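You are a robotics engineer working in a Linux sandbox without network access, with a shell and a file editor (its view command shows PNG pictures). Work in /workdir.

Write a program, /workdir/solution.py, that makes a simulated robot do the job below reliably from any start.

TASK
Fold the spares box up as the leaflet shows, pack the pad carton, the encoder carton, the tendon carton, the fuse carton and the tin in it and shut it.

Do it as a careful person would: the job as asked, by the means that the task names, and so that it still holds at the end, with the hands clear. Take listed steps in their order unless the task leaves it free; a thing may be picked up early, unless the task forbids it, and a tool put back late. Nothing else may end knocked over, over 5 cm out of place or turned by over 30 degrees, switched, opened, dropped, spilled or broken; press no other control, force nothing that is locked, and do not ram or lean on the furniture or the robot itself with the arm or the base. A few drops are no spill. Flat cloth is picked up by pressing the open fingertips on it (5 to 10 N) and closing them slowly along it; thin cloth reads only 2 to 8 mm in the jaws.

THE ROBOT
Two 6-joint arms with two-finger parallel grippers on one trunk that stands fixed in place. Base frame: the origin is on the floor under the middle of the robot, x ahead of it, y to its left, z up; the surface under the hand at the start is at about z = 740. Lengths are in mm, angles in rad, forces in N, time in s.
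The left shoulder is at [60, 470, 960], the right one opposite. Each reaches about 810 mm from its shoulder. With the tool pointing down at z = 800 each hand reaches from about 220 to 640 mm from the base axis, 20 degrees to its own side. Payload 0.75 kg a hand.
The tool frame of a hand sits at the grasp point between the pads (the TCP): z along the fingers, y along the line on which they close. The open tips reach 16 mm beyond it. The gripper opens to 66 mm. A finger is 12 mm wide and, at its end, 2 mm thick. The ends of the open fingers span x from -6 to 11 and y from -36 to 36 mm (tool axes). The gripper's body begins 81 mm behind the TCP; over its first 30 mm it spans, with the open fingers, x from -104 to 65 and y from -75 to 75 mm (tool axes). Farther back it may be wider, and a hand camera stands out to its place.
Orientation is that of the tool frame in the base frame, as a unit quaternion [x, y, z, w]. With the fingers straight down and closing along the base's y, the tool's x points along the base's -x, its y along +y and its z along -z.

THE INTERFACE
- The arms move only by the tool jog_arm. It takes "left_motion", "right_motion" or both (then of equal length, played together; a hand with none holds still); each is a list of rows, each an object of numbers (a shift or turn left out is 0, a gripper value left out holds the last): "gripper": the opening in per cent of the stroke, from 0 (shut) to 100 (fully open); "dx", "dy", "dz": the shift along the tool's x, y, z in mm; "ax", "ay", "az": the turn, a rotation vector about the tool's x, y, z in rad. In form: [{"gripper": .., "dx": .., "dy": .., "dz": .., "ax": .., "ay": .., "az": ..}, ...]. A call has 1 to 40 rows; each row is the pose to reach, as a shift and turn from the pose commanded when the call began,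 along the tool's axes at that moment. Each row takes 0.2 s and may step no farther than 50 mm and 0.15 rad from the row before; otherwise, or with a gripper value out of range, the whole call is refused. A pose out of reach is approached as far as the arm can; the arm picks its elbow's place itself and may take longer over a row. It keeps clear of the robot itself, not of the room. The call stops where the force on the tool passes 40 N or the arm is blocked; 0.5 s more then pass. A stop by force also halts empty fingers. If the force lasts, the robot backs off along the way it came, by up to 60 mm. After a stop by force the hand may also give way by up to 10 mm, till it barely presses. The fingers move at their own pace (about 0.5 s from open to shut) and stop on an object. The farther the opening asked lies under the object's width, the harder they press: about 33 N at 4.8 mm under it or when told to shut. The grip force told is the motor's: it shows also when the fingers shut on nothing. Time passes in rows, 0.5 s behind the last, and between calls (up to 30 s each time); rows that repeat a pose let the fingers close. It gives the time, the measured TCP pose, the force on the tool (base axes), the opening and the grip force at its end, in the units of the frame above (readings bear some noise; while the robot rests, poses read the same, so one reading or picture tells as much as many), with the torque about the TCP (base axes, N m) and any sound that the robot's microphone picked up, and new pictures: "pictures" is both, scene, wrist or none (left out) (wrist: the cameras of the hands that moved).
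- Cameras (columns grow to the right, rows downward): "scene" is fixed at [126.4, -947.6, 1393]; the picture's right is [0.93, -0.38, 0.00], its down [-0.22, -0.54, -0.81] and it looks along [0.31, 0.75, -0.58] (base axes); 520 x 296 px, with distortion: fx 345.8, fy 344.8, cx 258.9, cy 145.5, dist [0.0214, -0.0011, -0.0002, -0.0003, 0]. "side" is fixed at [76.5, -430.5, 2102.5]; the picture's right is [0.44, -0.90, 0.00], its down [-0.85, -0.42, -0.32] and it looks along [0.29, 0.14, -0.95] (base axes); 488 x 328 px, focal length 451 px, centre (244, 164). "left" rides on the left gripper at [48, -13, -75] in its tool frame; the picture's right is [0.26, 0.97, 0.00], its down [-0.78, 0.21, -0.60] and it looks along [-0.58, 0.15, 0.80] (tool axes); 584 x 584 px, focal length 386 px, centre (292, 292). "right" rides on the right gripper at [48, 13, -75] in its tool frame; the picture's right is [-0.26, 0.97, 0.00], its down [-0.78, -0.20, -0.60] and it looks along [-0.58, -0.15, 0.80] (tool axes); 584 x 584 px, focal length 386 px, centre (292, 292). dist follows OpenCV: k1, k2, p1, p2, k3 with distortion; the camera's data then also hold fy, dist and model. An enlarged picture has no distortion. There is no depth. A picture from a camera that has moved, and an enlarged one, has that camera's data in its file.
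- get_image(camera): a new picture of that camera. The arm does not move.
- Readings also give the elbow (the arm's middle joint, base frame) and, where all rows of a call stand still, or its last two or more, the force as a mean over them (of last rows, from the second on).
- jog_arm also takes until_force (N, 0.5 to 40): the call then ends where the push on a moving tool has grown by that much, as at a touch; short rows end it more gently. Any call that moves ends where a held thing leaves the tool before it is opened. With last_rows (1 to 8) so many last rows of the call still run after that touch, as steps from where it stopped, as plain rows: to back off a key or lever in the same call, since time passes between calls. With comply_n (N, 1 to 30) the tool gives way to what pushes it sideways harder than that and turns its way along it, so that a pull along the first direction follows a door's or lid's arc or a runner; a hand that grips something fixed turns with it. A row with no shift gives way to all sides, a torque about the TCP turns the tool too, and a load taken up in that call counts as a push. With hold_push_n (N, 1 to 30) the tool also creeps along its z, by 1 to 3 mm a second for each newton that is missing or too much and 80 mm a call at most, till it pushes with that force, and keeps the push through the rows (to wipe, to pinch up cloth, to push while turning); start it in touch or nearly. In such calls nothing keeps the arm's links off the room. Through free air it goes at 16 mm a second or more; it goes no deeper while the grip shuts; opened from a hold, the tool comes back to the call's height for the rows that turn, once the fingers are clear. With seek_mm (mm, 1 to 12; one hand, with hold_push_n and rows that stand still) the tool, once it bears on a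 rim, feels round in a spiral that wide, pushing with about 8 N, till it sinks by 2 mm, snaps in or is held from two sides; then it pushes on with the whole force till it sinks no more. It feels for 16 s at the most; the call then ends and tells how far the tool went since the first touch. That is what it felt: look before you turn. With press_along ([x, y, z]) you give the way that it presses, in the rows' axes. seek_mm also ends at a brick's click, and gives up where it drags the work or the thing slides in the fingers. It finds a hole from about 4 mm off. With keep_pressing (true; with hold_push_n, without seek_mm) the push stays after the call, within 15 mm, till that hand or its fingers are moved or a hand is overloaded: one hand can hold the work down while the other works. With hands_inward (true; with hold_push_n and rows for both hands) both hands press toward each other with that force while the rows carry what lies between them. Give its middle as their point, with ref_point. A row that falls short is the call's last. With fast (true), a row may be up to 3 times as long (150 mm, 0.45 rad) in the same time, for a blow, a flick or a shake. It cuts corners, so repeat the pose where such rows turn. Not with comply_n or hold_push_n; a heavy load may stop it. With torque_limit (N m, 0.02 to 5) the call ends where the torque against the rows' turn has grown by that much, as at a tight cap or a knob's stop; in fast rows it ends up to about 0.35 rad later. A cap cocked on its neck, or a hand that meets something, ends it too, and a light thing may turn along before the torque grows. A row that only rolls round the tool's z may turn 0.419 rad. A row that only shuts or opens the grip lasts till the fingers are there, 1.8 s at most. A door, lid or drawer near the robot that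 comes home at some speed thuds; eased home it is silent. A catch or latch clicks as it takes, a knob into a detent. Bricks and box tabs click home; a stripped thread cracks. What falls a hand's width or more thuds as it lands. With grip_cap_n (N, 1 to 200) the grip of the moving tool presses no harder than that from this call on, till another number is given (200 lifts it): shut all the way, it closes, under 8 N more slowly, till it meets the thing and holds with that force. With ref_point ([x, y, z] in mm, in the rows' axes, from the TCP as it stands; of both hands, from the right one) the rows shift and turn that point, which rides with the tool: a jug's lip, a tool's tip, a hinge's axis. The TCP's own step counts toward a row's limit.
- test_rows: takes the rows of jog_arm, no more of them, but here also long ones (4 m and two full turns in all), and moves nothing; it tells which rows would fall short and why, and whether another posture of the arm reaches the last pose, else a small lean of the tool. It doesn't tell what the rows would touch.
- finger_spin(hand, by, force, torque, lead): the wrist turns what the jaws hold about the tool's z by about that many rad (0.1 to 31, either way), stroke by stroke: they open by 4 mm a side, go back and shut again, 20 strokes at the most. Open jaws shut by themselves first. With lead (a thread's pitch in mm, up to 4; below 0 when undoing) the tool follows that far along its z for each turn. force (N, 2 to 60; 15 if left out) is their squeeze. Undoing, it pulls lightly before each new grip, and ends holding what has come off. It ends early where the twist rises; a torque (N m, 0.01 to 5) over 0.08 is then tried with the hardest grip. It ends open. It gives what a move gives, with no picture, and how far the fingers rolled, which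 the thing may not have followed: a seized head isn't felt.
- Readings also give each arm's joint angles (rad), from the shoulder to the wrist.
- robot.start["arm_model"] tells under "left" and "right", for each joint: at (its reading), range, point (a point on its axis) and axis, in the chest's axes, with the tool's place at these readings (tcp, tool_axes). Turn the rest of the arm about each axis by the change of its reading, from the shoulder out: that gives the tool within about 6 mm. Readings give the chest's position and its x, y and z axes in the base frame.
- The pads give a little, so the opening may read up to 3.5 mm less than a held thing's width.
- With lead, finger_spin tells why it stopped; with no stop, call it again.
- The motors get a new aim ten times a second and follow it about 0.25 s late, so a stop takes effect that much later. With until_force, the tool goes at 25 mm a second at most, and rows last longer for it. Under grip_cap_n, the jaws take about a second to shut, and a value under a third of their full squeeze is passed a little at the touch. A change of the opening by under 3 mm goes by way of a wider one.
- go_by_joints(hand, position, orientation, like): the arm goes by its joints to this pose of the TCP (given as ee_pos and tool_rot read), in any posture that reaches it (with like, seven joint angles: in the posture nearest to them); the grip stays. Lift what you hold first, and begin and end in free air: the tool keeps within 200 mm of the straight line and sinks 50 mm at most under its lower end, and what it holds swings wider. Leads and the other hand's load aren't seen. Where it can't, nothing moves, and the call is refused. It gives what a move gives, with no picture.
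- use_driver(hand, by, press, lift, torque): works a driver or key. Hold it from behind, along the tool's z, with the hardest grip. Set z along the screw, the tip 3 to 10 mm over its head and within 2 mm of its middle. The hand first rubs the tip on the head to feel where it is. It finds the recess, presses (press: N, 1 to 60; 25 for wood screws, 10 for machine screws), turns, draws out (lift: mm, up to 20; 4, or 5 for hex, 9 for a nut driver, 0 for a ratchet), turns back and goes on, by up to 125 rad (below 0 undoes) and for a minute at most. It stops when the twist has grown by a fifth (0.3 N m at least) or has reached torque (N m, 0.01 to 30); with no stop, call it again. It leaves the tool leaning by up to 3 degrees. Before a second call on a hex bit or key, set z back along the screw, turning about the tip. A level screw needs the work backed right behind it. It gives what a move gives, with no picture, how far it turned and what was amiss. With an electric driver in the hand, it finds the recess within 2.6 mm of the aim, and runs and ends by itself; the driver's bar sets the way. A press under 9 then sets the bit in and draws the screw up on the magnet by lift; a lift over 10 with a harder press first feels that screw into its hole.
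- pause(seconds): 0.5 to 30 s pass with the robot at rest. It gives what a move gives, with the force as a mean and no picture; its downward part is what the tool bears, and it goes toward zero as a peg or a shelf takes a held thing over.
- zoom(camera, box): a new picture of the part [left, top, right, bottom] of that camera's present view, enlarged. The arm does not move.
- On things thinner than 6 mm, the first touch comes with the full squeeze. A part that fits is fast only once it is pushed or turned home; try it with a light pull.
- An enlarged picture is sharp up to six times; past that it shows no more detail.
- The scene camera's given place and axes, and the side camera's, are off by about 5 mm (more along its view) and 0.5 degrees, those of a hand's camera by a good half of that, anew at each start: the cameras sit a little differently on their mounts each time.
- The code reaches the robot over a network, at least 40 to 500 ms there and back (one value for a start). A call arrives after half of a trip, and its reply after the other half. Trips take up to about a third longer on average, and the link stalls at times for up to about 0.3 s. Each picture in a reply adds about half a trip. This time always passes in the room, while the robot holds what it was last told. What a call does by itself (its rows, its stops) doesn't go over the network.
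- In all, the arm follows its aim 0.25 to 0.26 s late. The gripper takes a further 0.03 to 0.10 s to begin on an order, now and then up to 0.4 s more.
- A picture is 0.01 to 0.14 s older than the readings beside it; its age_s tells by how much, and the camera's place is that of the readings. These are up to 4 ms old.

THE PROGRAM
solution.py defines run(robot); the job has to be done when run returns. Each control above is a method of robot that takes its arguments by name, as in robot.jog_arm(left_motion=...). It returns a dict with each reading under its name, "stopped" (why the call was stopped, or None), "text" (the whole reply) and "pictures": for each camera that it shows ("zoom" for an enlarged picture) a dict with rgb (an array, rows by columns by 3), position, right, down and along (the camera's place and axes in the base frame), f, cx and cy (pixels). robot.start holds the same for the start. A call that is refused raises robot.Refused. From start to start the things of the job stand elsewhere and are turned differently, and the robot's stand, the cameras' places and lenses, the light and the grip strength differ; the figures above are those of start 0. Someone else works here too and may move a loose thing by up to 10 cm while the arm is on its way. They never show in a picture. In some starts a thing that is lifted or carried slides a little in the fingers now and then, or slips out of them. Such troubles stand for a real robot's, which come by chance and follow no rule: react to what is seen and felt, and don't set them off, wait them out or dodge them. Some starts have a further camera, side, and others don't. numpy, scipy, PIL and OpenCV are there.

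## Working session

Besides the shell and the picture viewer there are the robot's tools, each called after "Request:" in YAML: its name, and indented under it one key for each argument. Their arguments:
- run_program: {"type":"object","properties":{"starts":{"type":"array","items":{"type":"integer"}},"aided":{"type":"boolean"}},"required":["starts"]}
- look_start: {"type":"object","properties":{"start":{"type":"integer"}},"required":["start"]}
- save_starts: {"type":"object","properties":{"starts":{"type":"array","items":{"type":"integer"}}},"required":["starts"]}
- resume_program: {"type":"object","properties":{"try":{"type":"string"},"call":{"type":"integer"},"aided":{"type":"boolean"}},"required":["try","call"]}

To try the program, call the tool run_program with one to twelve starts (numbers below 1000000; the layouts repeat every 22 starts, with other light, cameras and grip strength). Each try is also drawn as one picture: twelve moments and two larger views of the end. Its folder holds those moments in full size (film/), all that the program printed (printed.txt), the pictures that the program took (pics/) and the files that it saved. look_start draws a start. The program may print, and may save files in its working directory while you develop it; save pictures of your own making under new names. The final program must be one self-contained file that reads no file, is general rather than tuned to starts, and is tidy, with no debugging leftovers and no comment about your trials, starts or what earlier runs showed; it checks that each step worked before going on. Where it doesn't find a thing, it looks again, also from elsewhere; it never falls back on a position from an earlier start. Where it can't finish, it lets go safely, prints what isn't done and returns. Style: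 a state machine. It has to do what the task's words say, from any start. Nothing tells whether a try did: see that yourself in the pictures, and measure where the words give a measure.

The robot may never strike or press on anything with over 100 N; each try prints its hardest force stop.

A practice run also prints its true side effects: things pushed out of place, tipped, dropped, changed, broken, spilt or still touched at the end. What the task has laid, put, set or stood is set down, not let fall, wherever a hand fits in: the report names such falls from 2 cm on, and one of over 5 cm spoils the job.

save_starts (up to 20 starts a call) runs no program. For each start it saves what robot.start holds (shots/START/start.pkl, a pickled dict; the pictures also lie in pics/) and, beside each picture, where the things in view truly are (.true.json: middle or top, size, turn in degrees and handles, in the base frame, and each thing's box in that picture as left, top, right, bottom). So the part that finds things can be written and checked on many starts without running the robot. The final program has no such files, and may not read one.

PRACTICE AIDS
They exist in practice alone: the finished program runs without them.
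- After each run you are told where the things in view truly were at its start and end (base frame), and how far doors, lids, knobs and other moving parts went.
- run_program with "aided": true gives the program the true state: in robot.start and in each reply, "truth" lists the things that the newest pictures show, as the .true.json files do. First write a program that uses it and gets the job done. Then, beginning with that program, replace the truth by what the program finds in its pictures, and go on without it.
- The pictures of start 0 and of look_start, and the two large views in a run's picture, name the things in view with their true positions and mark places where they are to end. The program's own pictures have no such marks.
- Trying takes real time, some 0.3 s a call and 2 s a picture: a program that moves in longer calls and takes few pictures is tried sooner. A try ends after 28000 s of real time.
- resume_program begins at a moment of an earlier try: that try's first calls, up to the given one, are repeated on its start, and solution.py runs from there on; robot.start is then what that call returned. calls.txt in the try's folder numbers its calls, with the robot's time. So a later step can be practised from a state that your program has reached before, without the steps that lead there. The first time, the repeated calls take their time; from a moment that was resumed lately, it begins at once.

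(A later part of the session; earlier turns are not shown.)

Request:
run_program:
  starts: [164,165,166,167,168,169,170,171,172,173,174,175]
  aided: false

```text
start 164: the program ran to its end; ended at 1326 s after 727 calls; force stops 0; side effects: none; picture: runs/098_start164/film.png
truly, at the start (base frame, mm): spares box middle [396.0, -192.0, 742.0], turned 177.0 degrees; pad carton middle [521.0, 144.0, 749.0], turned 28.0 degrees; spares box inside top [396.0, -193.0, 743.0], turned 177.0 degrees; encoder carton middle [545.0, 33.0, 750.0], turned 103.0 degrees; tendon carton middle [413.0, 146.0, 749.0], turned 61.0 degrees; fuse carton middle [420.0, 72.0, 749.0], turned -86.0 degrees; tin middle [311.0, 68.0, 749.0], turned 23.0 degrees; spares box right side middle [289.0, -185.0, 742.0], turned to -0.0 degrees (shut 90.0, open 0.0); spares box right front ear middle [296.0, -73.0, 742.0], turned to -0.0 degrees (shut 90.0, open 0.0); spares box front wall middle [403.0, -80.0, 742.0], turned to -0.0 degrees (shut 90.0, open 0.0); spares box wall top middle [405.0, -51.0, 742.0], turned to -0.0 degrees (shut 90.0, open 0.0); spares box inner wall middle [407.0, -22.0, 742.0], turned to 0.0 degrees (shut 90.0, open 0.0); spares box right back ear middle [283.0, -297.0, 742.0], turned to -0.0 degrees (shut 90.0, open 0.0); spares box back wall middle [389.0, -304.0, 742.0], turned to -0.1 degrees (shut 90.0, open 0.0); spares box left side middle [503.0, -198.0, 742.0], turned to -0.0 degrees (shut 90.0, open 0.0); spares box left front ear middle [510.0, -86.0, 742.0], turned to -0.0 degrees (shut 90.0, open 0.0)
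truly, at the end (base frame, mm): spares box middle [388.0, -26.0, 741.0], turned 178.0 degrees; pad carton middle [354.0, -67.0, 752.0], turned -93.0 degrees; encoder carton middle [414.0, -79.0, 753.0], turned 89.0 degrees; tendon carton middle [356.0, 9.0, 752.0], turned 89.0 degrees; fuse carton middle [416.0, 13.0, 752.0], turned 179.0 degrees; tin middle [415.0, -21.0, 760.0], turned 133.0 degrees; tennis ball middle [521.0, -620.0, 777.0], turned -119.0 degrees; spares box back wall middle [384.0, -114.0, 767.0], turned to 87.9 degrees (shut 90.0, open 0.0); small white tray middle [521.0, -620.0, 751.0], turned -119.0 degrees; spares box left back ear middle [437.0, -112.0, 767.0], turned to 90.2 degrees (shut 90.0, open 0.0); spares box wall top middle [391.0, 57.0, 793.0], turned to 76.4 degrees (shut 90.0, open 0.0); leaflet middle [692.0, -283.0, 873.0], turned -89.0 degrees; spares box right front ear middle [339.0, 59.0, 767.0], turned to 89.6 degrees (shut 90.0, open 0.0); spares box front wall middle [391.0, 60.0, 767.0], turned to 89.6 degrees (shut 90.0, open 0.0); spares box inner wall middle [391.0, 53.0, 769.0], turned to 102.6 degrees (shut 90.0, open 0.0); spares box lid flap middle [391.0, 49.0, 765.0], turned to 85.4 degrees (shut 90.0, open 0.0)
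truly, parts that move: spares box right side turns from 90 (shut) to 0 (open) degrees: -0 at the start, -0 to 140.6 on the way, 89.6 at the end; spares box right front ear turns from 90 (shut) to 0 (open) degrees: -0 at the start, -12.4 to 150.1 on the way, 89.6 at the end; spares box front wall turns from 90 (shut) to 0 (open) degrees: -0 at the start, -0.2 to 90.7 on the way, 89.6 at the end; spares box wall top turns from 90 (shut) to 0 (open) degrees: -0 at the start, -0 to 80.8 on the way, 76.4 at the end; spares box inner wall turns from 90 (shut) to 0 (open) degrees: 0 at the start, 0 to 126.5 on the way, 102.6 at the end; spares box right back ear turns from 90 (shut) to 0 (open) degrees: -0 at the start, -12.4 to 151 on the way, 89.9 at the end; spares box back wall turns from 90 (shut) to 0 (open) degrees: -0.1 at the start, -0.6 to 90.5 on the way, 87.9 at the end; spares box left side turns from 90 (shut) to 0 (open) degrees: -0 at the start, -0 to 140.9 on the way, 89.6 at the end
Trouble with the packing: the encoder carton is not where it was.
The box is folded, packed and shut.

start 165: the program ran to its end; ended at 1575 s after 781 calls; force stops 1, the hardest at 40 N; side effects: none; picture: runs/098_start165/film.png
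truly, at the start (base frame, mm): spares box middle [474.0, -125.0, 742.0], turned -176.0 degrees; pad carton middle [642.0, 170.0, 749.0], turned 169.0 degrees; spares box inside top [474.0, -126.0, 743.0], turned -176.0 degrees; encoder carton middle [318.0, 96.0, 750.0], turned -162.0 degrees; tendon carton middle [449.0, 133.0, 749.0], turned -173.0 degrees; fuse carton middle [557.0, 153.0, 749.0], turned -40.0 degrees; tin middle [341.0, -12.0, 752.0], turned 161.0 degrees; spares box right side middle [367.0, -132.0, 741.0], turned to -0.0 degrees (shut 90.0, open 0.0); spares box right front ear middle [360.0, -20.0, 741.0], turned to -0.0 degrees (shut 90.0, open 0.0); spares box inner wall middle [462.0, 44.0, 742.0], turned to -0.0 degrees (shut 90.0, open 0.0); spares box right back ear middle [375.0, -244.0, 741.0], turned to 0.0 degrees (shut 90.0, open 0.0); spares box front wall middle [466.0, -13.0, 741.0], turned to 0.0 degrees (shut 90.0, open 0.0); spares box wall top middle [464.0, 16.0, 741.0], turned to -0.0 degrees (shut 90.0, open 0.0); spares box back wall middle [482.0, -237.0, 742.0], turned to -0.0 degrees (shut 90.0, open 0.0); spares box left front ear middle [573.0, -5.0, 741.0], turned to 0.0 degrees (shut 90.0, open 0.0); spares box right lid wing middle [393.0, -354.0, 741.0], turned to 0.0 degrees (shut 90.0, open 0.0)
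truly, at the end (base frame, mm): spares box middle [380.0, -34.0, 741.0], turned 177.0 degrees; pad carton middle [345.0, -70.0, 752.0], turned 87.0 degrees; spares box inside top [380.0, -36.0, 743.0], turned 177.0 degrees; encoder carton middle [406.0, -87.0, 753.0], turned 88.0 degrees; tendon carton middle [347.0, 5.0, 752.0], turned 88.0 degrees; fuse carton middle [410.0, 8.0, 752.0], turned 178.0 degrees; tin middle [409.0, -30.0, 752.0], turned -111.0 degrees; spares box back wall middle [376.0, -121.0, 767.0], turned to 87.7 degrees (shut 90.0, open 0.0); tennis ball middle [473.0, -655.0, 777.0], turned -86.0 degrees; spares box left back ear middle [430.0, -120.0, 767.0], turned to 89.4 degrees (shut 90.0, open 0.0); small white tray middle [473.0, -655.0, 751.0], turned -86.0 degrees; spares box lid middle [380.0, -41.0, 794.0], turned to 90.9 degrees (shut 90.0, open 0.0); spares box wall top middle [384.0, 50.0, 793.0], turned to 76.9 degrees (shut 90.0, open 0.0); spares box right lid wing middle [284.0, -33.0, 800.0], turned to -16.6 degrees (shut 90.0, open 0.0); spares box right front ear middle [331.0, 52.0, 767.0], turned to 89.6 degrees (shut 90.0, open 0.0); spares box front wall middle [384.0, 53.0, 767.0], turned to 89.6 degrees (shut 90.0, open 0.0)
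truly, parts that move: spares box right side turns from 90 (shut) to 0 (open) degrees: -0 at the start, -0 to 140.8 on the way, 89.1 at the end; spares box right front ear turns from 90 (shut) to 0 (open) degrees: -0 at the start, -12.9 to 150.4 on the way, 89.6 at the end; spares box inner wall turns from 90 (shut) to 0 (open) degrees: -0 at the start, -0 to 126.3 on the way, 102.1 at the end; spares box right back ear turns from 90 (shut) to 0 (open) degrees: 0 at the start, -12.9 to 149.5 on the way, 89.4 at the end; spares box front wall turns from 90 (shut) to 0 (open) degrees: 0 at the start, -0.2 to 91.1 on the way, 89.6 at the end; spares box wall top turns from 90 (shut) to 0 (open) degrees: -0 at the start, -0.1 to 81.1 on the way, 76.9 at the end; spares box back wall turns from 90 (shut) to 0 (open) degrees: -0 at the start, -1.3 to 90.5 on the way, 87.7 at the end; spares box left front ear turns from 90 (shut) to 0 (open) degrees: 0 at the start, -8.7 to 148.8 on the way, 89.6 at the end
Trouble with the side walls: the tendon carton is not where it was.
Trouble with the lid's wings and flap: stopped in row 8 (right hand): the force on the tool passed its limit at 40 N (the readings are from after the stop); the commanded pose is now the measured one.
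Trouble with the lid's wings and flap: the box does not look as it should.
Trouble with the lid's wings and flap: the box does not look as it should.
Trouble with shutting the lid: the box does not look as it should.
The box is folded, packed and shut.

start 166: the program ran to its end; ended at 1362 s after 653 calls; force stops 1, the hardest at 40 N; side effects: none; picture: runs/098_start166/film.png
truly, at the start (base frame, mm): spares box middle [316.0, -248.0, 741.0], turned -167.0 degrees; pad carton middle [461.0, -43.0, 749.0], turned 80.0 degrees; spares box inside top [316.0, -250.0, 743.0], turned -167.0 degrees; encoder carton middle [548.0, -48.0, 750.0], turned -55.0 degrees; tendon carton middle [556.0, 137.0, 749.0], turned 51.0 degrees; fuse carton middle [345.0, 54.0, 749.0], turned 64.0 degrees; tin middle [639.0, 80.0, 749.0], turned 49.0 degrees; spares box left side middle [420.0, -224.0, 741.0], turned to -0.0 degrees (shut 90.0, open 0.0); spares box left front ear middle [395.0, -114.0, 741.0], turned to -0.0 degrees (shut 90.0, open 0.0); spares box left back ear middle [446.0, -333.0, 741.0], turned to 0.0 degrees (shut 90.0, open 0.0); spares box front wall middle [291.0, -139.0, 741.0], turned to -0.0 degrees (shut 90.0, open 0.0); spares box wall top middle [284.0, -111.0, 741.0], turned to -0.0 degrees (shut 90.0, open 0.0); spares box back wall middle [342.0, -358.0, 741.0], turned to -0.0 degrees (shut 90.0, open 0.0); spares box inner wall middle [277.0, -83.0, 741.0], turned to -0.0 degrees (shut 90.0, open 0.0); spares box right side middle [212.0, -273.0, 741.0], turned to -0.0 degrees (shut 90.0, open 0.0); spares box right front ear middle [186.0, -163.0, 741.0], turned to -0.0 degrees (shut 90.0, open 0.0)
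truly, at the end (base frame, mm): spares box middle [376.0, -43.0, 741.0], turned -180.0 degrees; pad carton middle [342.0, -84.0, 752.0], turned 90.0 degrees; spares box inside top [376.0, -45.0, 743.0], turned -180.0 degrees; encoder carton middle [404.0, -91.0, 753.0], turned -90.0 degrees; tendon carton middle [342.0, -10.0, 752.0], turned -90.0 degrees; fuse carton middle [403.0, 2.0, 752.0], turned 179.0 degrees; tin middle [405.0, -41.0, 752.0], turned 4.0 degrees; spares box right back ear middle [322.0, -127.0, 767.0], turned to 89.6 degrees (shut 90.0, open 0.0); spares box back wall middle [376.0, -130.0, 767.0], turned to 89.6 degrees (shut 90.0, open 0.0); spares box left back ear middle [429.0, -126.0, 767.0], turned to 89.6 degrees (shut 90.0, open 0.0); tennis ball middle [522.0, -665.0, 777.0], turned -50.0 degrees; spares box lid middle [376.0, -49.0, 789.0], turned to 92.8 degrees (shut 90.0, open 0.0); small white tray middle [522.0, -665.0, 751.0], turned -50.0 degrees; spares box wall top middle [375.0, 40.0, 793.0], turned to 76.3 degrees (shut 90.0, open 0.0); spares box right lid wing middle [298.0, -46.0, 769.0], turned to 89.3 degrees (shut 90.0, open 0.0); spares box right side middle [294.0, -43.0, 767.0], turned to 89.5 degrees (shut 90.0, open 0.0)
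truly, parts that move: spares box left side turns from 90 (shut) to 0 (open) degrees: -0 at the start, -0 to 141.5 on the way, 89.5 at the end; spares box left front ear turns from 90 (shut) to 0 (open) degrees: -0 at the start, -10.7 to 149.2 on the way, 89.6 at the end; spares box left back ear turns from 90 (shut) to 0 (open) degrees: 0 at the start, -10.9 to 150.9 on the way, 89.6 at the end; spares box front wall turns from 90 (shut) to 0 (open) degrees: -0 at the start, -0.2 to 91.3 on the way, 89.6 at the end; spares box wall top turns from 90 (shut) to 0 (open) degrees: -0 at the start, -0 to 79.6 on the way, 76.3 at the end; spares box back wall turns from 90 (shut) to 0 (open) degrees: -0 at the start, -0.8 to 90.5 on the way, 89.6 at the end; spares box inner wall turns from 90 (shut) to 0 (open) degrees: -0 at the start, -0.3 to 120.3 on the way, 102.6 at the end; spares box right side turns from 90 (shut) to 0 (open) degrees: -0 at the start, -0 to 141.9 on the way, 89.5 at the end
Trouble with the lid's wings and flap: stopped in row 8 (right hand): the force on the tool passed its limit at 40 N (the readings are from after the stop); the commanded pose is now the measured one.
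The box is folded, packed and shut.

start 167: the program ran to its end; ended at 1275 s after 649 calls; force stops 0; side effects: none; picture: runs/098_start167/film.png
truly, at the start (base frame, mm): spares box middle [285.0, -163.0, 741.0], turned 147.0 degrees; pad carton middle [392.0, 73.0, 749.0], turned 100.0 degrees; spares box inside top [284.0, -165.0, 743.0], turned 147.0 degrees; encoder carton middle [519.0, 187.0, 750.0], turned 30.0 degrees; tendon carton middle [626.0, 91.0, 749.0], turned -134.0 degrees; fuse carton middle [287.0, 175.0, 749.0], turned 130.0 degrees; tin middle [489.0, -14.0, 749.0], turned 124.0 degrees; spares box front wall middle [347.0, -70.0, 741.0], turned to -0.0 degrees (shut 90.0, open 0.0); spares box wall top middle [363.0, -45.0, 741.0], turned to -0.0 degrees (shut 90.0, open 0.0); spares box inner wall middle [378.0, -22.0, 741.0], turned to -0.0 degrees (shut 90.0, open 0.0); spares box left front ear middle [436.0, -128.0, 741.0], turned to -0.0 degrees (shut 90.0, open 0.0); spares box right front ear middle [258.0, -10.0, 741.0], turned to -0.0 degrees (shut 90.0, open 0.0); spares box left side middle [374.0, -222.0, 741.0], turned to -0.0 degrees (shut 90.0, open 0.0); spares box right side middle [196.0, -104.0, 741.0], turned to 0.0 degrees (shut 90.0, open 0.0); spares box back wall middle [223.0, -257.0, 741.0], turned to -0.0 degrees (shut 90.0, open 0.0); spares box left back ear middle [313.0, -315.0, 741.0], turned to 0.0 degrees (shut 90.0, open 0.0)
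truly, at the end (base frame, mm): spares box middle [380.0, -48.0, 741.0], turned 178.0 degrees; pad carton middle [346.0, -88.0, 752.0], turned 88.0 degrees; spares box inside top [380.0, -50.0, 743.0], turned 178.0 degrees; encoder carton middle [407.0, -102.0, 753.0], turned -92.0 degrees; tendon carton middle [347.0, -12.0, 752.0], turned 88.0 degrees; fuse carton middle [409.0, -2.0, 752.0], turned -1.0 degrees; tennis ball middle [304.0, -661.0, 777.0], turned -64.0 degrees; spares box back wall middle [377.0, -135.0, 767.0], turned to 89.5 degrees (shut 90.0, open 0.0); spares box right back ear middle [324.0, -130.0, 767.0], turned to 89.6 degrees (shut 90.0, open 0.0); small white tray middle [304.0, -661.0, 751.0], turned -64.0 degrees; spares box left back ear middle [431.0, -133.0, 767.0], turned to 89.6 degrees (shut 90.0, open 0.0); spares box lid middle [380.0, -53.0, 790.0], turned to 92.1 degrees (shut 90.0, open 0.0); spares box wall top middle [383.0, 35.0, 793.0], turned to 77.2 degrees (shut 90.0, open 0.0); spares box right lid wing middle [304.0, -48.0, 770.0], turned to 91.5 degrees (shut 90.0, open 0.0); spares box right side middle [299.0, -45.0, 767.0], turned to 89.4 degrees (shut 90.0, open 0.0); spares box right front ear middle [331.0, 37.0, 767.0], turned to 89.6 degrees (shut 90.0, open 0.0)
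truly, parts that move: spares box front wall turns from 90 (shut) to 0 (open) degrees: -0 at the start, -0.2 to 90.7 on the way, 89.6 at the end; spares box wall top turns from 90 (shut) to 0 (open) degrees: -0 at the start, -0.1 to 82.1 on the way, 77.2 at the end; spares box inner wall turns from 90 (shut) to 0 (open) degrees: -0 at the start, -0 to 125.6 on the way, 101.9 at the end; spares box left front ear turns from 90 (shut) to 0 (open) degrees: -0 at the start, -12.3 to 148.5 on the way, 89.6 at the end; spares box right front ear turns from 90 (shut) to 0 (open) degrees: -0 at the start, -14.6 to 151.1 on the way, 89.6 at the end; spares box left side turns from 90 (shut) to 0 (open) degrees: -0 at the start, -0 to 142.3 on the way, 89.4 at the end; spares box right side turns from 90 (shut) to 0 (open) degrees: 0 at the start, 0 to 141.6 on the way, 89.4 at the end; spares box back wall turns from 90 (shut) to 0 (open) degrees: -0 at the start, -1.8 to 90.5 on the way, 89.5 at the end
The box is folded, packed and shut.

start 168: the program ran to its end; ended at 1518 s after 675 calls; force stops 0; side effects: none; picture: runs/098_start168/film.png
truly, at the start (base frame, mm): spares box middle [352.0, -164.0, 741.0], turned -175.0 degrees; pad carton middle [352.0, 107.0, 749.0], turned 105.0 degrees; spares box inside top [352.0, -165.0, 743.0], turned -175.0 degrees; encoder carton middle [333.0, 206.0, 750.0], turned 29.0 degrees; tendon carton middle [562.0, 183.0, 749.0], turned -138.0 degrees; fuse carton middle [433.0, 133.0, 749.0], turned 119.0 degrees; tin middle [636.0, 121.0, 749.0], turned 178.0 degrees; spares box front wall middle [343.0, -52.0, 741.0], turned to -0.0 degrees (shut 90.0, open 0.0); spares box wall top middle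 [341.0, -23.0, 741.0], turned to -0.0 degrees (shut 90.0, open 0.0); spares box right front ear middle [237.0, -60.0, 741.0], turned to -0.0 degrees (shut 90.0, open 0.0); spares box inner wall middle [339.0, 5.0, 741.0], turned to -0.0 degrees (shut 90.0, open 0.0); spares box right side middle [245.0, -172.0, 741.0], turned to -0.0 degrees (shut 90.0, open 0.0); spares box left front ear middle [450.0, -43.0, 741.0], turned to -0.0 degrees (shut 90.0, open 0.0); spares box left side middle [459.0, -155.0, 741.0], turned to -0.0 degrees (shut 90.0, open 0.0); spares box back wall middle [361.0, -276.0, 741.0], turned to -0.0 degrees (shut 90.0, open 0.0); spares box right back ear middle [254.0, -284.0, 741.0], turned to 0.0 degrees (shut 90.0, open 0.0)
truly, at the end (base frame, mm): spares box middle [377.0, -36.0, 741.0], turned 179.0 degrees; pad carton middle [342.0, -77.0, 752.0], turned 89.0 degrees; spares box inside top [377.0, -38.0, 743.0], turned 179.0 degrees; encoder carton middle [406.0, -91.0, 753.0], turned -92.0 degrees; tendon carton middle [344.0, -2.0, 752.0], turned 88.0 degrees; fuse carton middle [406.0, 4.0, 752.0], turned 0.0 degrees; tin middle [404.0, -41.0, 752.0], turned -168.0 degrees; spares box back wall middle [375.0, -124.0, 767.0], turned to 87.8 degrees (shut 90.0, open 0.0); spares box right back ear middle [322.0, -118.0, 767.0], turned to 89.9 degrees (shut 90.0, open 0.0); tennis ball middle [449.0, -664.0, 777.0], turned -67.0 degrees; spares box left back ear middle [429.0, -121.0, 767.0], turned to 89.9 degrees (shut 90.0, open 0.0); small white tray middle [449.0, -664.0, 751.0], turned -67.0 degrees; spares box wall top middle [379.0, 47.0, 793.0], turned to 78.1 degrees (shut 90.0, open 0.0); spares box lid middle [377.0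, -43.0, 790.0], turned to 94.1 degrees (shut 90.0, open 0.0); spares box right front ear middle [327.0, 48.0, 767.0], turned to 89.6 degrees (shut 90.0, open 0.0); spares box front wall middle [379.0, 50.0, 767.0], turned to 89.6 degrees (shut 90.0, open 0.0)
truly, parts that move: spares box front wall turns from 90 (shut) to 0 (open) degrees: -0 at the start, -0.2 to 90.5 on the way, 89.6 at the end; spares box wall top turns from 90 (shut) to 0 (open) degrees: -0 at the start, -0 to 82.2 on the way, 78.1 at the end; spares box right front ear turns from 90 (shut) to 0 (open) degrees: -0 at the start, -15 to 151.2 on the way, 89.6 at the end; spares box inner wall turns from 90 (shut) to 0 (open) degrees: -0 at the start, -0.1 to 123.4 on the way, 101 at the end; spares box right side turns from 90 (shut) to 0 (open) degrees: -0 at the start, -0 to 141.8 on the way, 89.5 at the end; spares box left front ear turns from 90 (shut) to 0 (open) degrees: -0 at the start, -9.1 to 147.7 on the way, 89.6 at the end; spares box left side turns from 90 (shut) to 0 (open) degrees: -0 at the start, -0 to 140.7 on the way, 89.5 at the end; spares box back wall turns from 90 (shut) to 0 (open) degrees: -0 at the start, -0.8 to 90.5 on the way, 87.8 at the end
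The box is folded, packed and shut.

start 169: the program ran to its end; ended at 1353 s after 730 calls; force stops 0; side effects: none; picture: runs/098_start169/film.png
truly, at the start (base frame, mm): spares box middle [412.0, -226.0, 741.0], turned -151.0 degrees; pad carton middle [287.0, 0.0, 749.0], turned 167.0 degrees; spares box inside top [413.0, -228.0, 743.0], turned -151.0 degrees; encoder carton middle [380.0, 30.0, 750.0], turned -39.0 degrees; tendon carton middle [416.0, 139.0, 749.0], turned 126.0 degrees; fuse carton middle [547.0, 55.0, 749.0], turned 31.0 degrees; tin middle [607.0, -98.0, 749.0], turned -127.0 degrees; spares box right side middle [318.0, -278.0, 741.0], turned to -0.0 degrees (shut 90.0, open 0.0); spares box back wall middle [467.0, -324.0, 741.0], turned to -0.0 degrees (shut 90.0, open 0.0); spares box front wall middle [357.0, -128.0, 741.0], turned to -0.0 degrees (shut 90.0, open 0.0); spares box inner wall middle [329.0, -78.0, 741.0], turned to -0.0 degrees (shut 90.0, open 0.0); spares box left side middle [506.0, -174.0, 741.0], turned to -0.0 degrees (shut 90.0, open 0.0); spares box right back ear middle [373.0, -376.0, 741.0], turned to 0.0 degrees (shut 90.0, open 0.0); spares box right front ear middle [264.0, -180.0, 741.0], turned to -0.0 degrees (shut 90.0, open 0.0); spares box wall top middle [343.0, -103.0, 741.0], turned to -0.0 degrees (shut 90.0, open 0.0); spares box left front ear middle [451.0, -76.0, 741.0], turned to -0.0 degrees (shut 90.0, open 0.0)
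truly, at the end (base frame, mm): spares box middle [376.0, -31.0, 741.0], turned 178.0 degrees; pad carton middle [343.0, -70.0, 752.0], turned 88.0 degrees; spares box inside top [376.0, -32.0, 743.0], turned 178.0 degrees; encoder carton middle [406.0, -82.0, 753.0], turned 87.0 degrees; tendon carton middle [348.0, 3.0, 752.0], turned 89.0 degrees; fuse carton middle [407.0, 14.0, 752.0], turned -1.0 degrees; tin middle [405.0, -32.0, 752.0], turned -68.0 degrees; spares box back wall middle [374.0, -118.0, 767.0], turned to 88.2 degrees (shut 90.0, open 0.0); spares box right back ear middle [321.0, -112.0, 767.0], turned to 89.5 degrees (shut 90.0, open 0.0); tennis ball middle [428.0, -706.0, 777.0], turned -75.0 degrees; spares box wall top middle [379.0, 53.0, 793.0], turned to 76.0 degrees (shut 90.0, open 0.0); small white tray middle [428.0, -706.0, 751.0], turned -75.0 degrees; spares box right front ear middle [326.0, 54.0, 767.0], turned to 89.6 degrees (shut 90.0, open 0.0); spares box front wall middle [379.0, 56.0, 767.0], turned to 89.6 degrees (shut 90.0, open 0.0); spares box inner wall middle [379.0, 49.0, 769.0], turned to 103.0 degrees (shut 90.0, open 0.0); spares box lid middle [376.0, -37.0, 789.0], turned to 94.1 degrees (shut 90.0, open 0.0)
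truly, parts that move: spares box right side turns from 90 (shut) to 0 (open) degrees: -0 at the start, -0 to 141.7 on the way, 89.6 at the end; spares box back wall turns from 90 (shut) to 0 (open) degrees: -0 at the start, -1.2 to 90.5 on the way, 88.2 at the end; spares box front wall turns from 90 (shut) to 0 (open) degrees: -0 at the start, -0.2 to 90.5 on the way, 89.6 at the end; spares box inner wall turns from 90 (shut) to 0 (open) degrees: -0 at the start, -1.4 to 121.8 on the way, 103 at the end; spares box left side turns from 90 (shut) to 0 (open) degrees: -0 at the start, -0 to 139.8 on the way, 89.6 at the end; spares box right back ear turns from 90 (shut) to 0 (open) degrees: 0 at the start, -14.7 to 150.8 on the way, 89.5 at the end; spares box right front ear turns from 90 (shut) to 0 (open) degrees: -0 at the start, -14.7 to 150 on the way, 89.6 at the end; spares box wall top turns from 90 (shut) to 0 (open) degrees: -0 at the start, -0.1 to 79.9 on the way, 76 at the end
Trouble with the front wall: the box does not look as it should.
The box is folded, packed and shut.

start 170: the program ran to its end; ended at 1295 s after 623 calls; force stops 0; side effects: none; picture: runs/098_start170/film.png
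truly, at the start (base frame, mm): spares box middle [404.0, -60.0, 741.0], turned 152.0 degrees; pad carton middle [316.0, 250.0, 749.0], turned 56.0 degrees; spares box inside top [403.0, -62.0, 743.0], turned 152.0 degrees; encoder carton middle [524.0, 183.0, 750.0], turned -6.0 degrees; tendon carton middle [423.0, 242.0, 749.0], turned 64.0 degrees; fuse carton middle [689.0, 152.0, 749.0], turned 33.0 degrees; tin middle [523.0, 282.0, 749.0], turned -175.0 degrees; spares box right side middle [310.0, -9.0, 741.0], turned to -0.0 degrees (shut 90.0, open 0.0); spares box right back ear middle [257.0, -107.0, 741.0], turned to 0.0 degrees (shut 90.0, open 0.0); spares box back wall middle [351.0, -159.0, 741.0], turned to -0.0 degrees (shut 90.0, open 0.0); spares box right front ear middle [364.0, 90.0, 741.0], turned to -0.0 degrees (shut 90.0, open 0.0); spares box right lid wing middle [213.0, -210.0, 741.0], turned to 0.0 degrees (shut 90.0, open 0.0); spares box front wall middle [458.0, 39.0, 741.0], turned to -0.0 degrees (shut 90.0, open 0.0); spares box wall top middle [471.0, 64.0, 741.0], turned to -0.0 degrees (shut 90.0, open 0.0); spares box lid middle [300.0, -253.0, 741.0], turned to -0.0 degrees (shut 90.0, open 0.0); spares box left side middle [498.0, -111.0, 741.0], turned to -0.0 degrees (shut 90.0, open 0.0)
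truly, at the end (base frame, mm): spares box middle [383.0, -31.0, 741.0], turned 179.0 degrees; pad carton middle [348.0, -71.0, 752.0], turned 89.0 degrees; spares box inside top [383.0, -32.0, 743.0], turned 179.0 degrees; encoder carton middle [413.0, -82.0, 753.0], turned -91.0 degrees; tendon carton middle [349.0, 3.0, 752.0], turned 89.0 degrees; fuse carton middle [410.0, 11.0, 752.0], turned 0.0 degrees; tin middle [411.0, -35.0, 752.0], turned 33.0 degrees; tennis ball middle [399.0, -545.0, 777.0], turned -118.0 degrees; small white tray middle [399.0, -545.0, 751.0], turned -118.0 degrees; spares box back wall middle [382.0, -118.0, 767.0], turned to 88.6 degrees (shut 90.0, open 0.0); spares box right back ear middle [328.0, -113.0, 767.0], turned to 89.5 degrees (shut 90.0, open 0.0); spares box left back ear middle [435.0, -115.0, 767.0], turned to 89.5 degrees (shut 90.0, open 0.0); spares box wall top middle [385.0, 53.0, 793.0], turned to 76.5 degrees (shut 90.0, open 0.0); spares box front wall middle [385.0, 56.0, 767.0], turned to 89.6 degrees (shut 90.0, open 0.0); spares box lid middle [383.0, -37.0, 790.0], turned to 92.9 degrees (shut 90.0, open 0.0); spares box inner wall middle [385.0, 49.0, 769.0], turned to 102.5 degrees (shut 90.0, open 0.0)
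truly, parts that move: spares box right side turns from 90 (shut) to 0 (open) degrees: -0 at the start, -0 to 142.3 on the way, 89.4 at the end; spares box right back ear turns from 90 (shut) to 0 (open) degrees: 0 at the start, -16.8 to 149.7 on the way, 89.5 at the end; spares box back wall turns from 90 (shut) to 0 (open) degrees: -0 at the start, -0.8 to 90.5 on the way, 88.6 at the end; spares box right front ear turns from 90 (shut) to 0 (open) degrees: -0 at the start, -16.8 to 150.1 on the way, 89.6 at the end; spares box right lid wing turns from 90 (shut) to 0 (open) degrees: 0 at the start, 0 to 160.4 on the way, 90 at the end; spares box front wall turns from 90 (shut) to 0 (open) degrees: -0 at the start, -1.1 to 92.3 on the way, 89.6 at the end; spares box wall top turns from 90 (shut) to 0 (open) degrees: -0 at the start, -0 to 80.7 on the way, 76.5 at the end; spares box lid turns from 90 (shut) to 0 (open) degrees: -0 at the start, -1 to 92.9 on the way, 92.9 at the end
The box is folded, packed and shut.

start 171: the program ran to its end; ended at 1280 s after 633 calls; force stops 0; side effects: none; picture: runs/098_start171/film.png
truly, at the start (base frame, mm): spares box middle [453.0, -50.0, 741.0], turned 165.0 degrees; pad carton middle [388.0, 205.0, 749.0], turned -142.0 degrees; spares box inside top [453.0, -51.0, 743.0], turned 165.0 degrees; encoder carton middle [493.0, 217.0, 750.0], turned 27.0 degrees; tendon carton middle [520.0, 286.0, 749.0], turned -173.0 degrees; fuse carton middle [578.0, 198.0, 749.0], turned 121.0 degrees; tin middle [651.0, 190.0, 749.0], turned 60.0 degrees; spares box right side middle [350.0, -23.0, 741.0], turned to -0.0 degrees (shut 90.0, open 0.0); spares box right back ear middle [322.0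, -131.0, 741.0], turned to 0.0 degrees (shut 90.0, open 0.0); spares box right front ear middle [379.0, 86.0, 741.0], turned to -0.0 degrees (shut 90.0, open 0.0); spares box back wall middle [425.0, -158.0, 741.0], turned to -0.0 degrees (shut 90.0, open 0.0); spares box front wall middle [482.0, 59.0, 741.0], turned to -0.0 degrees (shut 90.0, open 0.0); spares box wall top middle [489.0, 87.0, 741.0], turned to -0.0 degrees (shut 90.0, open 0.0); spares box inner wall middle [497.0, 114.0, 741.0], turned to -0.0 degrees (shut 90.0, open 0.0); spares box left side middle [557.0, -77.0, 741.0], turned to -0.0 degrees (shut 90.0, open 0.0); spares box right lid wing middle [303.0, -240.0, 741.0], turned to 0.0 degrees (shut 90.0, open 0.0)
truly, at the end (base frame, mm): spares box middle [398.0, -40.0, 741.0], turned 179.0 degrees; pad carton middle [362.0, -80.0, 752.0], turned -90.0 degrees; spares box inside top [398.0, -41.0, 743.0], turned 179.0 degrees; encoder carton middle [425.0, -90.0, 753.0], turned -91.0 degrees; tendon carton middle [363.0, -5.0, 752.0], turned 89.0 degrees; fuse carton middle [424.0, 4.0, 752.0], turned -1.0 degrees; tin middle [428.0, -41.0, 752.0], turned -32.0 degrees; tennis ball middle [552.0, -534.0, 777.0], turned -73.0 degrees; small white tray middle [552.0, -534.0, 751.0], turned -73.0 degrees; spares box right back ear middle [343.0, -122.0, 767.0], turned to 89.5 degrees (shut 90.0, open 0.0); spares box back wall middle [396.0, -127.0, 767.0], turned to 87.9 degrees (shut 90.0, open 0.0); spares box left back ear middle [449.0, -124.0, 767.0], turned to 89.5 degrees (shut 90.0, open 0.0); servo motor middle [382.0, -720.0, 762.0], turned 80.0 degrees; spares box lid middle [398.0, -46.0, 790.0], turned to 93.6 degrees (shut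 90.0, open 0.0); spares box wall top middle [400.0, 44.0, 793.0], turned to 75.4 degrees (shut 90.0, open 0.0); spares box right front ear middle [347.0, 45.0, 767.0], turned to 89.6 degrees (shut 90.0, open 0.0)
truly, parts that move: spares box right side turns from 90 (shut) to 0 (open) degrees: -0 at the start, -0 to 142 on the way, 89.5 at the end; spares box right back ear turns from 90 (shut) to 0 (open) degrees: 0 at the start, -15.8 to 150.4 on the way, 89.5 at the end; spares box right front ear turns from 90 (shut) to 0 (open) degrees: -0 at the start, -15.8 to 149.6 on the way, 89.6 at the end; spares box back wall turns from 90 (shut) to 0 (open) degrees: -0 at the start, -0.7 to 90.5 on the way, 87.9 at the end; spares box front wall turns from 90 (shut) to 0 (open) degrees: -0 at the start, -0.2 to 91.2 on the way, 89.7 at the end; spares box wall top turns from 90 (shut) to 0 (open) degrees: -0 at the start, -0 to 79.7 on the way, 75.4 at the end; spares box inner wall turns from 90 (shut) to 0 (open) degrees: -0 at the start, -0 to 124.3 on the way, 103.5 at the end; spares box left side turns from 90 (shut) to 0 (open) degrees: -0 at the start, -0 to 141.3 on the way, 89.5 at the end
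The box is folded, packed and shut.

start 172: the program ran to its end; ended at 1220 s after 667 calls; force stops 0; side effects: none; picture: runs/098_start172/film.png
truly, at the start (base frame, mm): spares box middle [440.0, -136.0, 741.0], turned 157.0 degrees; pad carton middle [453.0, 40.0, 752.0], turned -98.0 degrees; spares box inside top [439.0, -138.0, 743.0], turned 157.0 degrees; encoder carton middle [539.0, 115.0, 750.0], turned -148.0 degrees; tendon carton middle [578.0, 31.0, 751.0], turned -95.0 degrees; fuse carton middle [299.0, 157.0, 749.0], turned -32.0 degrees; tin middle [660.0, 116.0, 749.0], turned -15.0 degrees; spares box right side middle [342.0, -94.0, 741.0], turned to 0.0 degrees (shut 90.0, open 0.0); spares box back wall middle [396.0, -240.0, 741.0], turned to 0.0 degrees (shut 90.0, open 0.0); spares box right back ear middle [298.0, -197.0, 741.0], turned to 0.0 degrees (shut 90.0, open 0.0); spares box front wall middle [484.0, -33.0, 741.0], turned to -0.0 degrees (shut 90.0, open 0.0); spares box right front ear middle [386.0, 9.0, 742.0], turned to -0.0 degrees (shut 90.0, open 0.0); spares box left side middle [539.0, -178.0, 741.0], turned to -0.0 degrees (shut 90.0, open 0.0); spares box wall top middle [496.0, -7.0, 741.0], turned to 0.0 degrees (shut 90.0, open 0.0); spares box left back ear middle [495.0, -281.0, 741.0], turned to 0.0 degrees (shut 90.0, open 0.0); spares box inner wall middle [507.0, 20.0, 741.0], turned to 0.0 degrees (shut 90.0, open 0.0)
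truly, at the end (base frame, mm): spares box middle [388.0, -41.0, 741.0], turned 177.0 degrees; pad carton middle [350.0, -81.0, 752.0], turned -94.0 degrees; spares box inside top [388.0, -43.0, 743.0], turned 177.0 degrees; encoder carton middle [415.0, -95.0, 753.0], turned -92.0 degrees; tendon carton middle [353.0, -6.0, 752.0], turned -91.0 degrees; fuse carton middle [416.0, 0.0, 752.0], turned 178.0 degrees; tin middle [415.0, -41.0, 752.0], turned -93.0 degrees; spares box back wall middle [383.0, -129.0, 767.0], turned to 87.7 degrees (shut 90.0, open 0.0); spares box right back ear middle [330.0, -122.0, 767.0], turned to 89.7 degrees (shut 90.0, open 0.0); spares box left back ear middle [437.0, -127.0, 767.0], turned to 89.7 degrees (shut 90.0, open 0.0); spares box lid middle [388.0, -48.0, 789.0], turned to 94.6 degrees (shut 90.0, open 0.0); spares box right front ear middle [340.0, 45.0, 767.0], turned to 89.6 degrees (shut 90.0, open 0.0); spares box right lid wing middle [310.0, -42.0, 769.0], turned to 88.6 degrees (shut 90.0, open 0.0); spares box front wall middle [392.0, 46.0, 767.0], turned to 89.5 degrees (shut 90.0, open 0.0); spares box right side middle [306.0, -37.0, 767.0], turned to 89.6 degrees (shut 90.0, open 0.0); spares box inner wall middle [392.0, 38.0, 768.0], turned to 94.3 degrees (shut 90.0, open 0.0)
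truly, parts that move: spares box right side turns from 90 (shut) to 0 (open) degrees: 0 at the start, 0 to 141.7 on the way, 89.6 at the end; spares box back wall turns from 90 (shut) to 0 (open) degrees: 0 at the start, -0.8 to 90.5 on the way, 87.7 at the end; spares box right back ear turns from 90 (shut) to 0 (open) degrees: 0 at the start, -14.7 to 149.7 on the way, 89.7 at the end; spares box front wall turns from 90 (shut) to 0 (open) degrees: -0 at the start, -0.2 to 90 on the way, 89.5 at the end; spares box right front ear turns from 90 (shut) to 0 (open) degrees: -0 at the start, -14.7 to 149.8 on the way, 89.6 at the end; spares box left side turns from 90 (shut) to 0 (open) degrees: -0 at the start, -0 to 141.4 on the way, 89.6 at the end; spares box wall top turns from 90 (shut) to 0 (open) degrees: 0 at the start, -0.1 to 92.8 on the way, 84.8 at the end; spares box left back ear turns from 90 (shut) to 0 (open) degrees: 0 at the start, -10.8 to 150.9 on the way, 89.7 at the end
The box is folded, packed and shut.

start 173: the program ran to its end; ended at 1186 s after 657 calls; force stops 0; side effects: none; picture: runs/098_start173/film.png
truly, at the start (base frame, mm): spares box middle [444.0, -112.0, 741.0], turned -169.0 degrees; pad carton middle [274.0, 191.0, 749.0], turned -86.0 degrees; spares box inside top [444.0, -114.0, 743.0], turned -169.0 degrees; encoder carton middle [431.0, 142.0, 750.0], turned -111.0 degrees; tendon carton middle [523.0, 132.0, 749.0], turned -149.0 degrees; fuse carton middle [433.0, 221.0, 749.0], turned 100.0 degrees; tin middle [617.0, 96.0, 749.0], turned 91.0 degrees; spares box inner wall middle [413.0, 54.0, 741.0], turned to -0.0 degrees (shut 90.0, open 0.0); spares box wall top middle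 [418.0, 26.0, 741.0], turned to -0.0 degrees (shut 90.0, open 0.0); spares box right front ear middle [318.0, -22.0, 741.0], turned to -0.0 degrees (shut 90.0, open 0.0); spares box right side middle [339.0, -132.0, 741.0], turned to -0.0 degrees (shut 90.0, open 0.0); spares box front wall middle [423.0, -2.0, 741.0], turned to -0.0 degrees (shut 90.0, open 0.0); spares box left front ear middle [528.0, 18.0, 741.0], turned to -0.0 degrees (shut 90.0, open 0.0); spares box right back ear middle [359.0, -242.0, 741.0], turned to 0.0 degrees (shut 90.0, open 0.0); spares box back wall middle [465.0, -223.0, 741.0], turned to -0.0 degrees (shut 90.0, open 0.0); spares box left side middle [549.0, -93.0, 741.0], turned to -0.0 degrees (shut 90.0, open 0.0)
truly, at the end (base frame, mm): spares box middle [393.0, -36.0, 741.0], turned 180.0 degrees; pad carton middle [358.0, -77.0, 752.0], turned -90.0 degrees; spares box inside top [393.0, -38.0, 743.0], turned 180.0 degrees; encoder carton middle [423.0, -94.0, 753.0], turned 90.0 degrees; tendon carton middle [356.0, -3.0, 752.0], turned 90.0 degrees; fuse carton middle [422.0, 2.0, 752.0], turned 0.0 degrees; tin middle [420.0, -34.0, 752.0], turned 61.0 degrees; tennis ball middle [469.0, -657.0, 777.0], turned -57.0 degrees; spares box right back ear middle [339.0, -120.0, 767.0], turned to 89.5 degrees (shut 90.0, open 0.0); spares box back wall middle [392.0, -123.0, 767.0], turned to 89.2 degrees (shut 90.0, open 0.0); small white tray middle [469.0, -657.0, 751.0], turned -57.0 degrees; spares box left back ear middle [445.0, -120.0, 767.0], turned to 89.5 degrees (shut 90.0, open 0.0); spares box wall top middle [393.0, 47.0, 793.0], turned to 76.8 degrees (shut 90.0, open 0.0); spares box front wall middle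 [393.0, 50.0, 767.0], turned to 89.6 degrees (shut 90.0, open 0.0); spares box lid middle [393.0, -42.0, 789.0], turned to 93.1 degrees (shut 90.0, open 0.0); spares box inner wall middle [393.0, 43.0, 769.0], turned to 102.2 degrees (shut 90.0, open 0.0)
truly, parts that move: spares box inner wall turns from 90 (shut) to 0 (open) degrees: -0 at the start, -0 to 125.2 on the way, 102.2 at the end; spares box wall top turns from 90 (shut) to 0 (open) degrees: -0 at the start, -0 to 82.7 on the way, 76.8 at the end; spares box right front ear turns from 90 (shut) to 0 (open) degrees: -0 at the start, -16.1 to 150.5 on the way, 89.6 at the end; spares box right side turns from 90 (shut) to 0 (open) degrees: -0 at the start, -0 to 142 on the way, 89.5 at the end; spares box front wall turns from 90 (shut) to 0 (open) degrees: -0 at the start, -0.9 to 91.5 on the way, 89.6 at the end; spares box left front ear turns from 90 (shut) to 0 (open) degrees: -0 at the start, -11.2 to 149.8 on the way, 89.6 at the end; spares box right back ear turns from 90 (shut) to 0 (open) degrees: 0 at the start, -16 to 150.9 on the way, 89.5 at the end; spares box back wall turns from 90 (shut) to 0 (open) degrees: -0 at the start, -0.9 to 90.5 on the way, 89.2 at the end
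The box is folded, packed and shut.

start 174: the program ran to its end; ended at 1268 s after 682 calls; force stops 0; side effects: none; picture: runs/098_start174/film.png
truly, at the start (base frame, mm): spares box middle [465.0, -214.0, 741.0], turned -171.0 degrees; pad carton middle [328.0, 23.0, 749.0], turned -135.0 degrees; spares box inside top [466.0, -216.0, 743.0], turned -171.0 degrees; encoder carton middle [360.0, 120.0, 750.0], turned -105.0 degrees; tendon carton middle [510.0, 48.0, 749.0], turned 91.0 degrees; fuse carton middle [593.0, 119.0, 749.0], turned -142.0 degrees; tin middle [566.0, -1.0, 749.0], turned 178.0 degrees; spares box inner wall middle [437.0, -47.0, 741.0], turned to -0.0 degrees (shut 90.0, open 0.0); spares box right front ear middle [341.0, -121.0, 741.0], turned to -0.0 degrees (shut 90.0, open 0.0); spares box wall top middle [442.0, -75.0, 741.0], turned to -0.0 degrees (shut 90.0, open 0.0); spares box right side middle [360.0, -232.0, 741.0], turned to -0.0 degrees (shut 90.0, open 0.0); spares box front wall middle [447.0, -104.0, 741.0], turned to -0.0 degrees (shut 90.0, open 0.0); spares box right back ear middle [378.0, -342.0, 741.0], turned to 0.0 degrees (shut 90.0, open 0.0); spares box left front ear middle [552.0, -86.0, 741.0], turned to -0.0 degrees (shut 90.0, open 0.0); spares box back wall middle [484.0, -325.0, 741.0], turned to -0.0 degrees (shut 90.0, open 0.0); spares box left side middle [571.0, -197.0, 741.0], turned to -0.0 degrees (shut 90.0, open 0.0)
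truly, at the end (base frame, mm): spares box middle [377.0, -35.0, 741.0], turned 179.0 degrees; pad carton middle [345.0, -75.0, 752.0], turned -91.0 degrees; spares box inside top [377.0, -37.0, 743.0], turned 179.0 degrees; encoder carton middle [404.0, -86.0, 753.0], turned -91.0 degrees; tendon carton middle [345.0, 1.0, 752.0], turned 90.0 degrees; fuse carton middle [407.0, 7.0, 752.0], turned 180.0 degrees; tin middle [407.0, -30.0, 752.0], turned 178.0 degrees; spares box back wall middle [376.0, -123.0, 767.0], turned to 88.0 degrees (shut 90.0, open 0.0); tennis ball middle [401.0, -689.0, 777.0], turned -106.0 degrees; spares box left back ear middle [429.0, -120.0, 767.0], turned to 89.5 degrees (shut 90.0, open 0.0); small white tray middle [401.0, -689.0, 751.0], turned -106.0 degrees; spares box wall top middle [379.0, 48.0, 793.0], turned to 87.9 degrees (shut 90.0, open 0.0); spares box lid middle [377.0, -42.0, 790.0], turned to 94.0 degrees (shut 90.0, open 0.0); spares box front wall middle [379.0, 52.0, 767.0], turned to 89.4 degrees (shut 90.0, open 0.0); spares box right front ear middle [326.0, 49.0, 767.0], turned to 89.6 degrees (shut 90.0, open 0.0); spares box right lid wing middle [300.0, -38.0, 770.0], turned to 89.2 degrees (shut 90.0, open 0.0)
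truly, parts that move: spares box inner wall turns from 90 (shut) to 0 (open) degrees: -0 at the start, -0.1 to 109.2 on the way, 91.4 at the end; spares box right front ear turns from 90 (shut) to 0 (open) degrees: -0 at the start, -12.7 to 150.1 on the way, 89.6 at the end; spares box wall top turns from 90 (shut) to 0 (open) degrees: -0 at the start, -0 to 96.6 on the way, 87.9 at the end; spares box right side turns from 90 (shut) to 0 (open) degrees: -0 at the start, -0 to 140.7 on the way, 89.6 at the end; spares box front wall turns from 90 (shut) to 0 (open) degrees: -0 at the start, -0.2 to 90.5 on the way, 89.4 at the end; spares box right back ear turns from 90 (shut) to 0 (open) degrees: 0 at the start, -12.7 to 150.3 on the way, 89.5 at the end; spares box left front ear turns from 90 (shut) to 0 (open) degrees: -0 at the start, -13.1 to 149.2 on the way, 89.6 at the end; spares box back wall turns from 90 (shut) to 0 (open) degrees: -0 at the start, -0.8 to 90.5 on the way, 88 at the end
The box is folded, packed and shut.

start 175: the program ran to its end; ended at 1207 s after 619 calls; force stops 0; side effects: none; picture: runs/098_start175/film.png
truly, at the start (base frame, mm): spares box middle [421.0, -54.0, 741.0], turned 150.0 degrees; pad carton middle [509.0, 250.0, 749.0], turned -7.0 degrees; spares box inside top [420.0, -56.0, 743.0], turned 150.0 degrees; encoder carton middle [423.0, 240.0, 750.0], turned -114.0 degrees; tendon carton middle [493.0, 115.0, 752.0], turned -100.0 degrees; fuse carton middle [317.0, 210.0, 749.0], turned -127.0 degrees; tin middle [648.0, 145.0, 749.0], turned -83.0 degrees; spares box right front ear middle [383.0, 97.0, 741.0], turned to -0.0 degrees (shut 90.0, open 0.0); spares box inner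 wall middle [504.0, 93.0, 741.0], turned to 0.0 degrees (shut 90.0, open 0.0); spares box wall top middle [490.0, 69.0, 741.0], turned to 0.0 degrees (shut 90.0, open 0.0); spares box right back ear middle [272.0, -98.0, 741.0], turned to 0.0 degrees (shut 90.0, open 0.0); spares box front wall middle [476.0, 44.0, 741.0], turned to -0.0 degrees (shut 90.0, open 0.0); spares box right side middle [327.0, -1.0, 741.0], turned to -0.0 degrees (shut 90.0, open 0.0); spares box back wall middle [365.0, -152.0, 741.0], turned to 0.0 degrees (shut 90.0, open 0.0); spares box right lid wing middle [227.0, -200.0, 741.0], turned to 0.0 degrees (shut 90.0, open 0.0); spares box lid middle [312.0, -245.0, 741.0], turned to 0.0 degrees (shut 90.0, open 0.0)
truly, at the end (base frame, mm): spares box middle [382.0, -42.0, 741.0], turned 176.0 degrees; pad carton middle [344.0, -79.0, 752.0], turned -94.0 degrees; spares box inside top [382.0, -43.0, 743.0], turned 176.0 degrees; encoder carton middle [408.0, -97.0, 753.0], turned -93.0 degrees; tendon carton middle [350.0, -10.0, 752.0], turned -93.0 degrees; fuse carton middle [410.0, -3.0, 752.0], turned 178.0 degrees; tin middle [411.0, -44.0, 752.0], turned -176.0 degrees; tennis ball middle [331.0, -588.0, 777.0], turned -50.0 degrees; small white tray middle [331.0, -588.0, 751.0], turned -50.0 degrees; spares box back wall middle [376.0, -128.0, 767.0], turned to 89.4 degrees (shut 90.0, open 0.0); spares box right back ear middle [323.0, -121.0, 767.0], turned to 89.6 degrees (shut 90.0, open 0.0); spares box left back ear middle [429.0, -128.0, 767.0], turned to 89.6 degrees (shut 90.0, open 0.0); spares box lid middle [382.0, -47.0, 789.0], turned to 92.9 degrees (shut 90.0, open 0.0); spares box wall top middle [388.0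, 42.0, 793.0], turned to 78.1 degrees (shut 90.0, open 0.0); spares box right front ear middle [335.0, 45.0, 767.0], turned to 89.6 degrees (shut 90.0, open 0.0); spares box front wall middle [388.0, 45.0, 767.0], turned to 89.6 degrees (shut 90.0, open 0.0)
truly, parts that move: spares box right front ear turns from 90 (shut) to 0 (open) degrees: -0 at the start, -15.6 to 150.5 on the way, 89.6 at the end; spares box inner wall turns from 90 (shut) to 0 (open) degrees: 0 at the start, 0 to 122.7 on the way, 101 at the end; spares box wall top turns from 90 (shut) to 0 (open) degrees: 0 at the start, 0 to 81.7 on the way, 78.1 at the end; spares box right back ear turns from 90 (shut) to 0 (open) degrees: 0 at the start, -15.6 to 149.7 on the way, 89.6 at the end; spares box front wall turns from 90 (shut) to 0 (open) degrees: -0 at the start, -0.2 to 91.1 on the way, 89.6 at the end; spares box right side turns from 90 (shut) to 0 (open) degrees: -0 at the start, -0 to 141.9 on the way, 89.5 at the end; spares box back wall turns from 90 (shut) to 0 (open) degrees: 0 at the start, -0.6 to 90.5 on the way, 89.4 at the end; spares box right lid wing turns from 90 (shut) to 0 (open) degrees: 0 at the start, 0 to 161.7 on the way, 90.8 at the end
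The box is folded, packed and shut.
```

```bash
cd /workdir && ls runs/098_start165 runs/098_start165/film && ls runs/098_start165/pics | wc -l && cat runs/098_start165/printed.txt | cut -c1-250; cp solution.py out/solution_098.py; cp -r src src_098
```

```text
runs/098_start165:
calls.txt
film
film.png
pics
printed.txt
solution.py

runs/098_start165/film:
00_0s.png
01_53s.png
02_114s.png
03_183s.png
04_295s.png
05_460s.png
06_667s.png
07_823s.png
08_963s.png
09_1194s.png
10_1478s.png
11_1575s.png
300
Trouble with the side walls: the tendon carton is not where it was.
Trouble with the lid's wings and flap: stopped in row 8 (right hand): the force on the tool passed its limit at 40 N (the readings are from after the stop); the commanded pose is now the measured one.
Trouble with the lid's wings and flap: the box does not look as it should.
Trouble with the lid's wings and flap: the box does not look as it should.
Trouble with shutting the lid: the box does not look as it should.
The box is folded, packed and shut.
```

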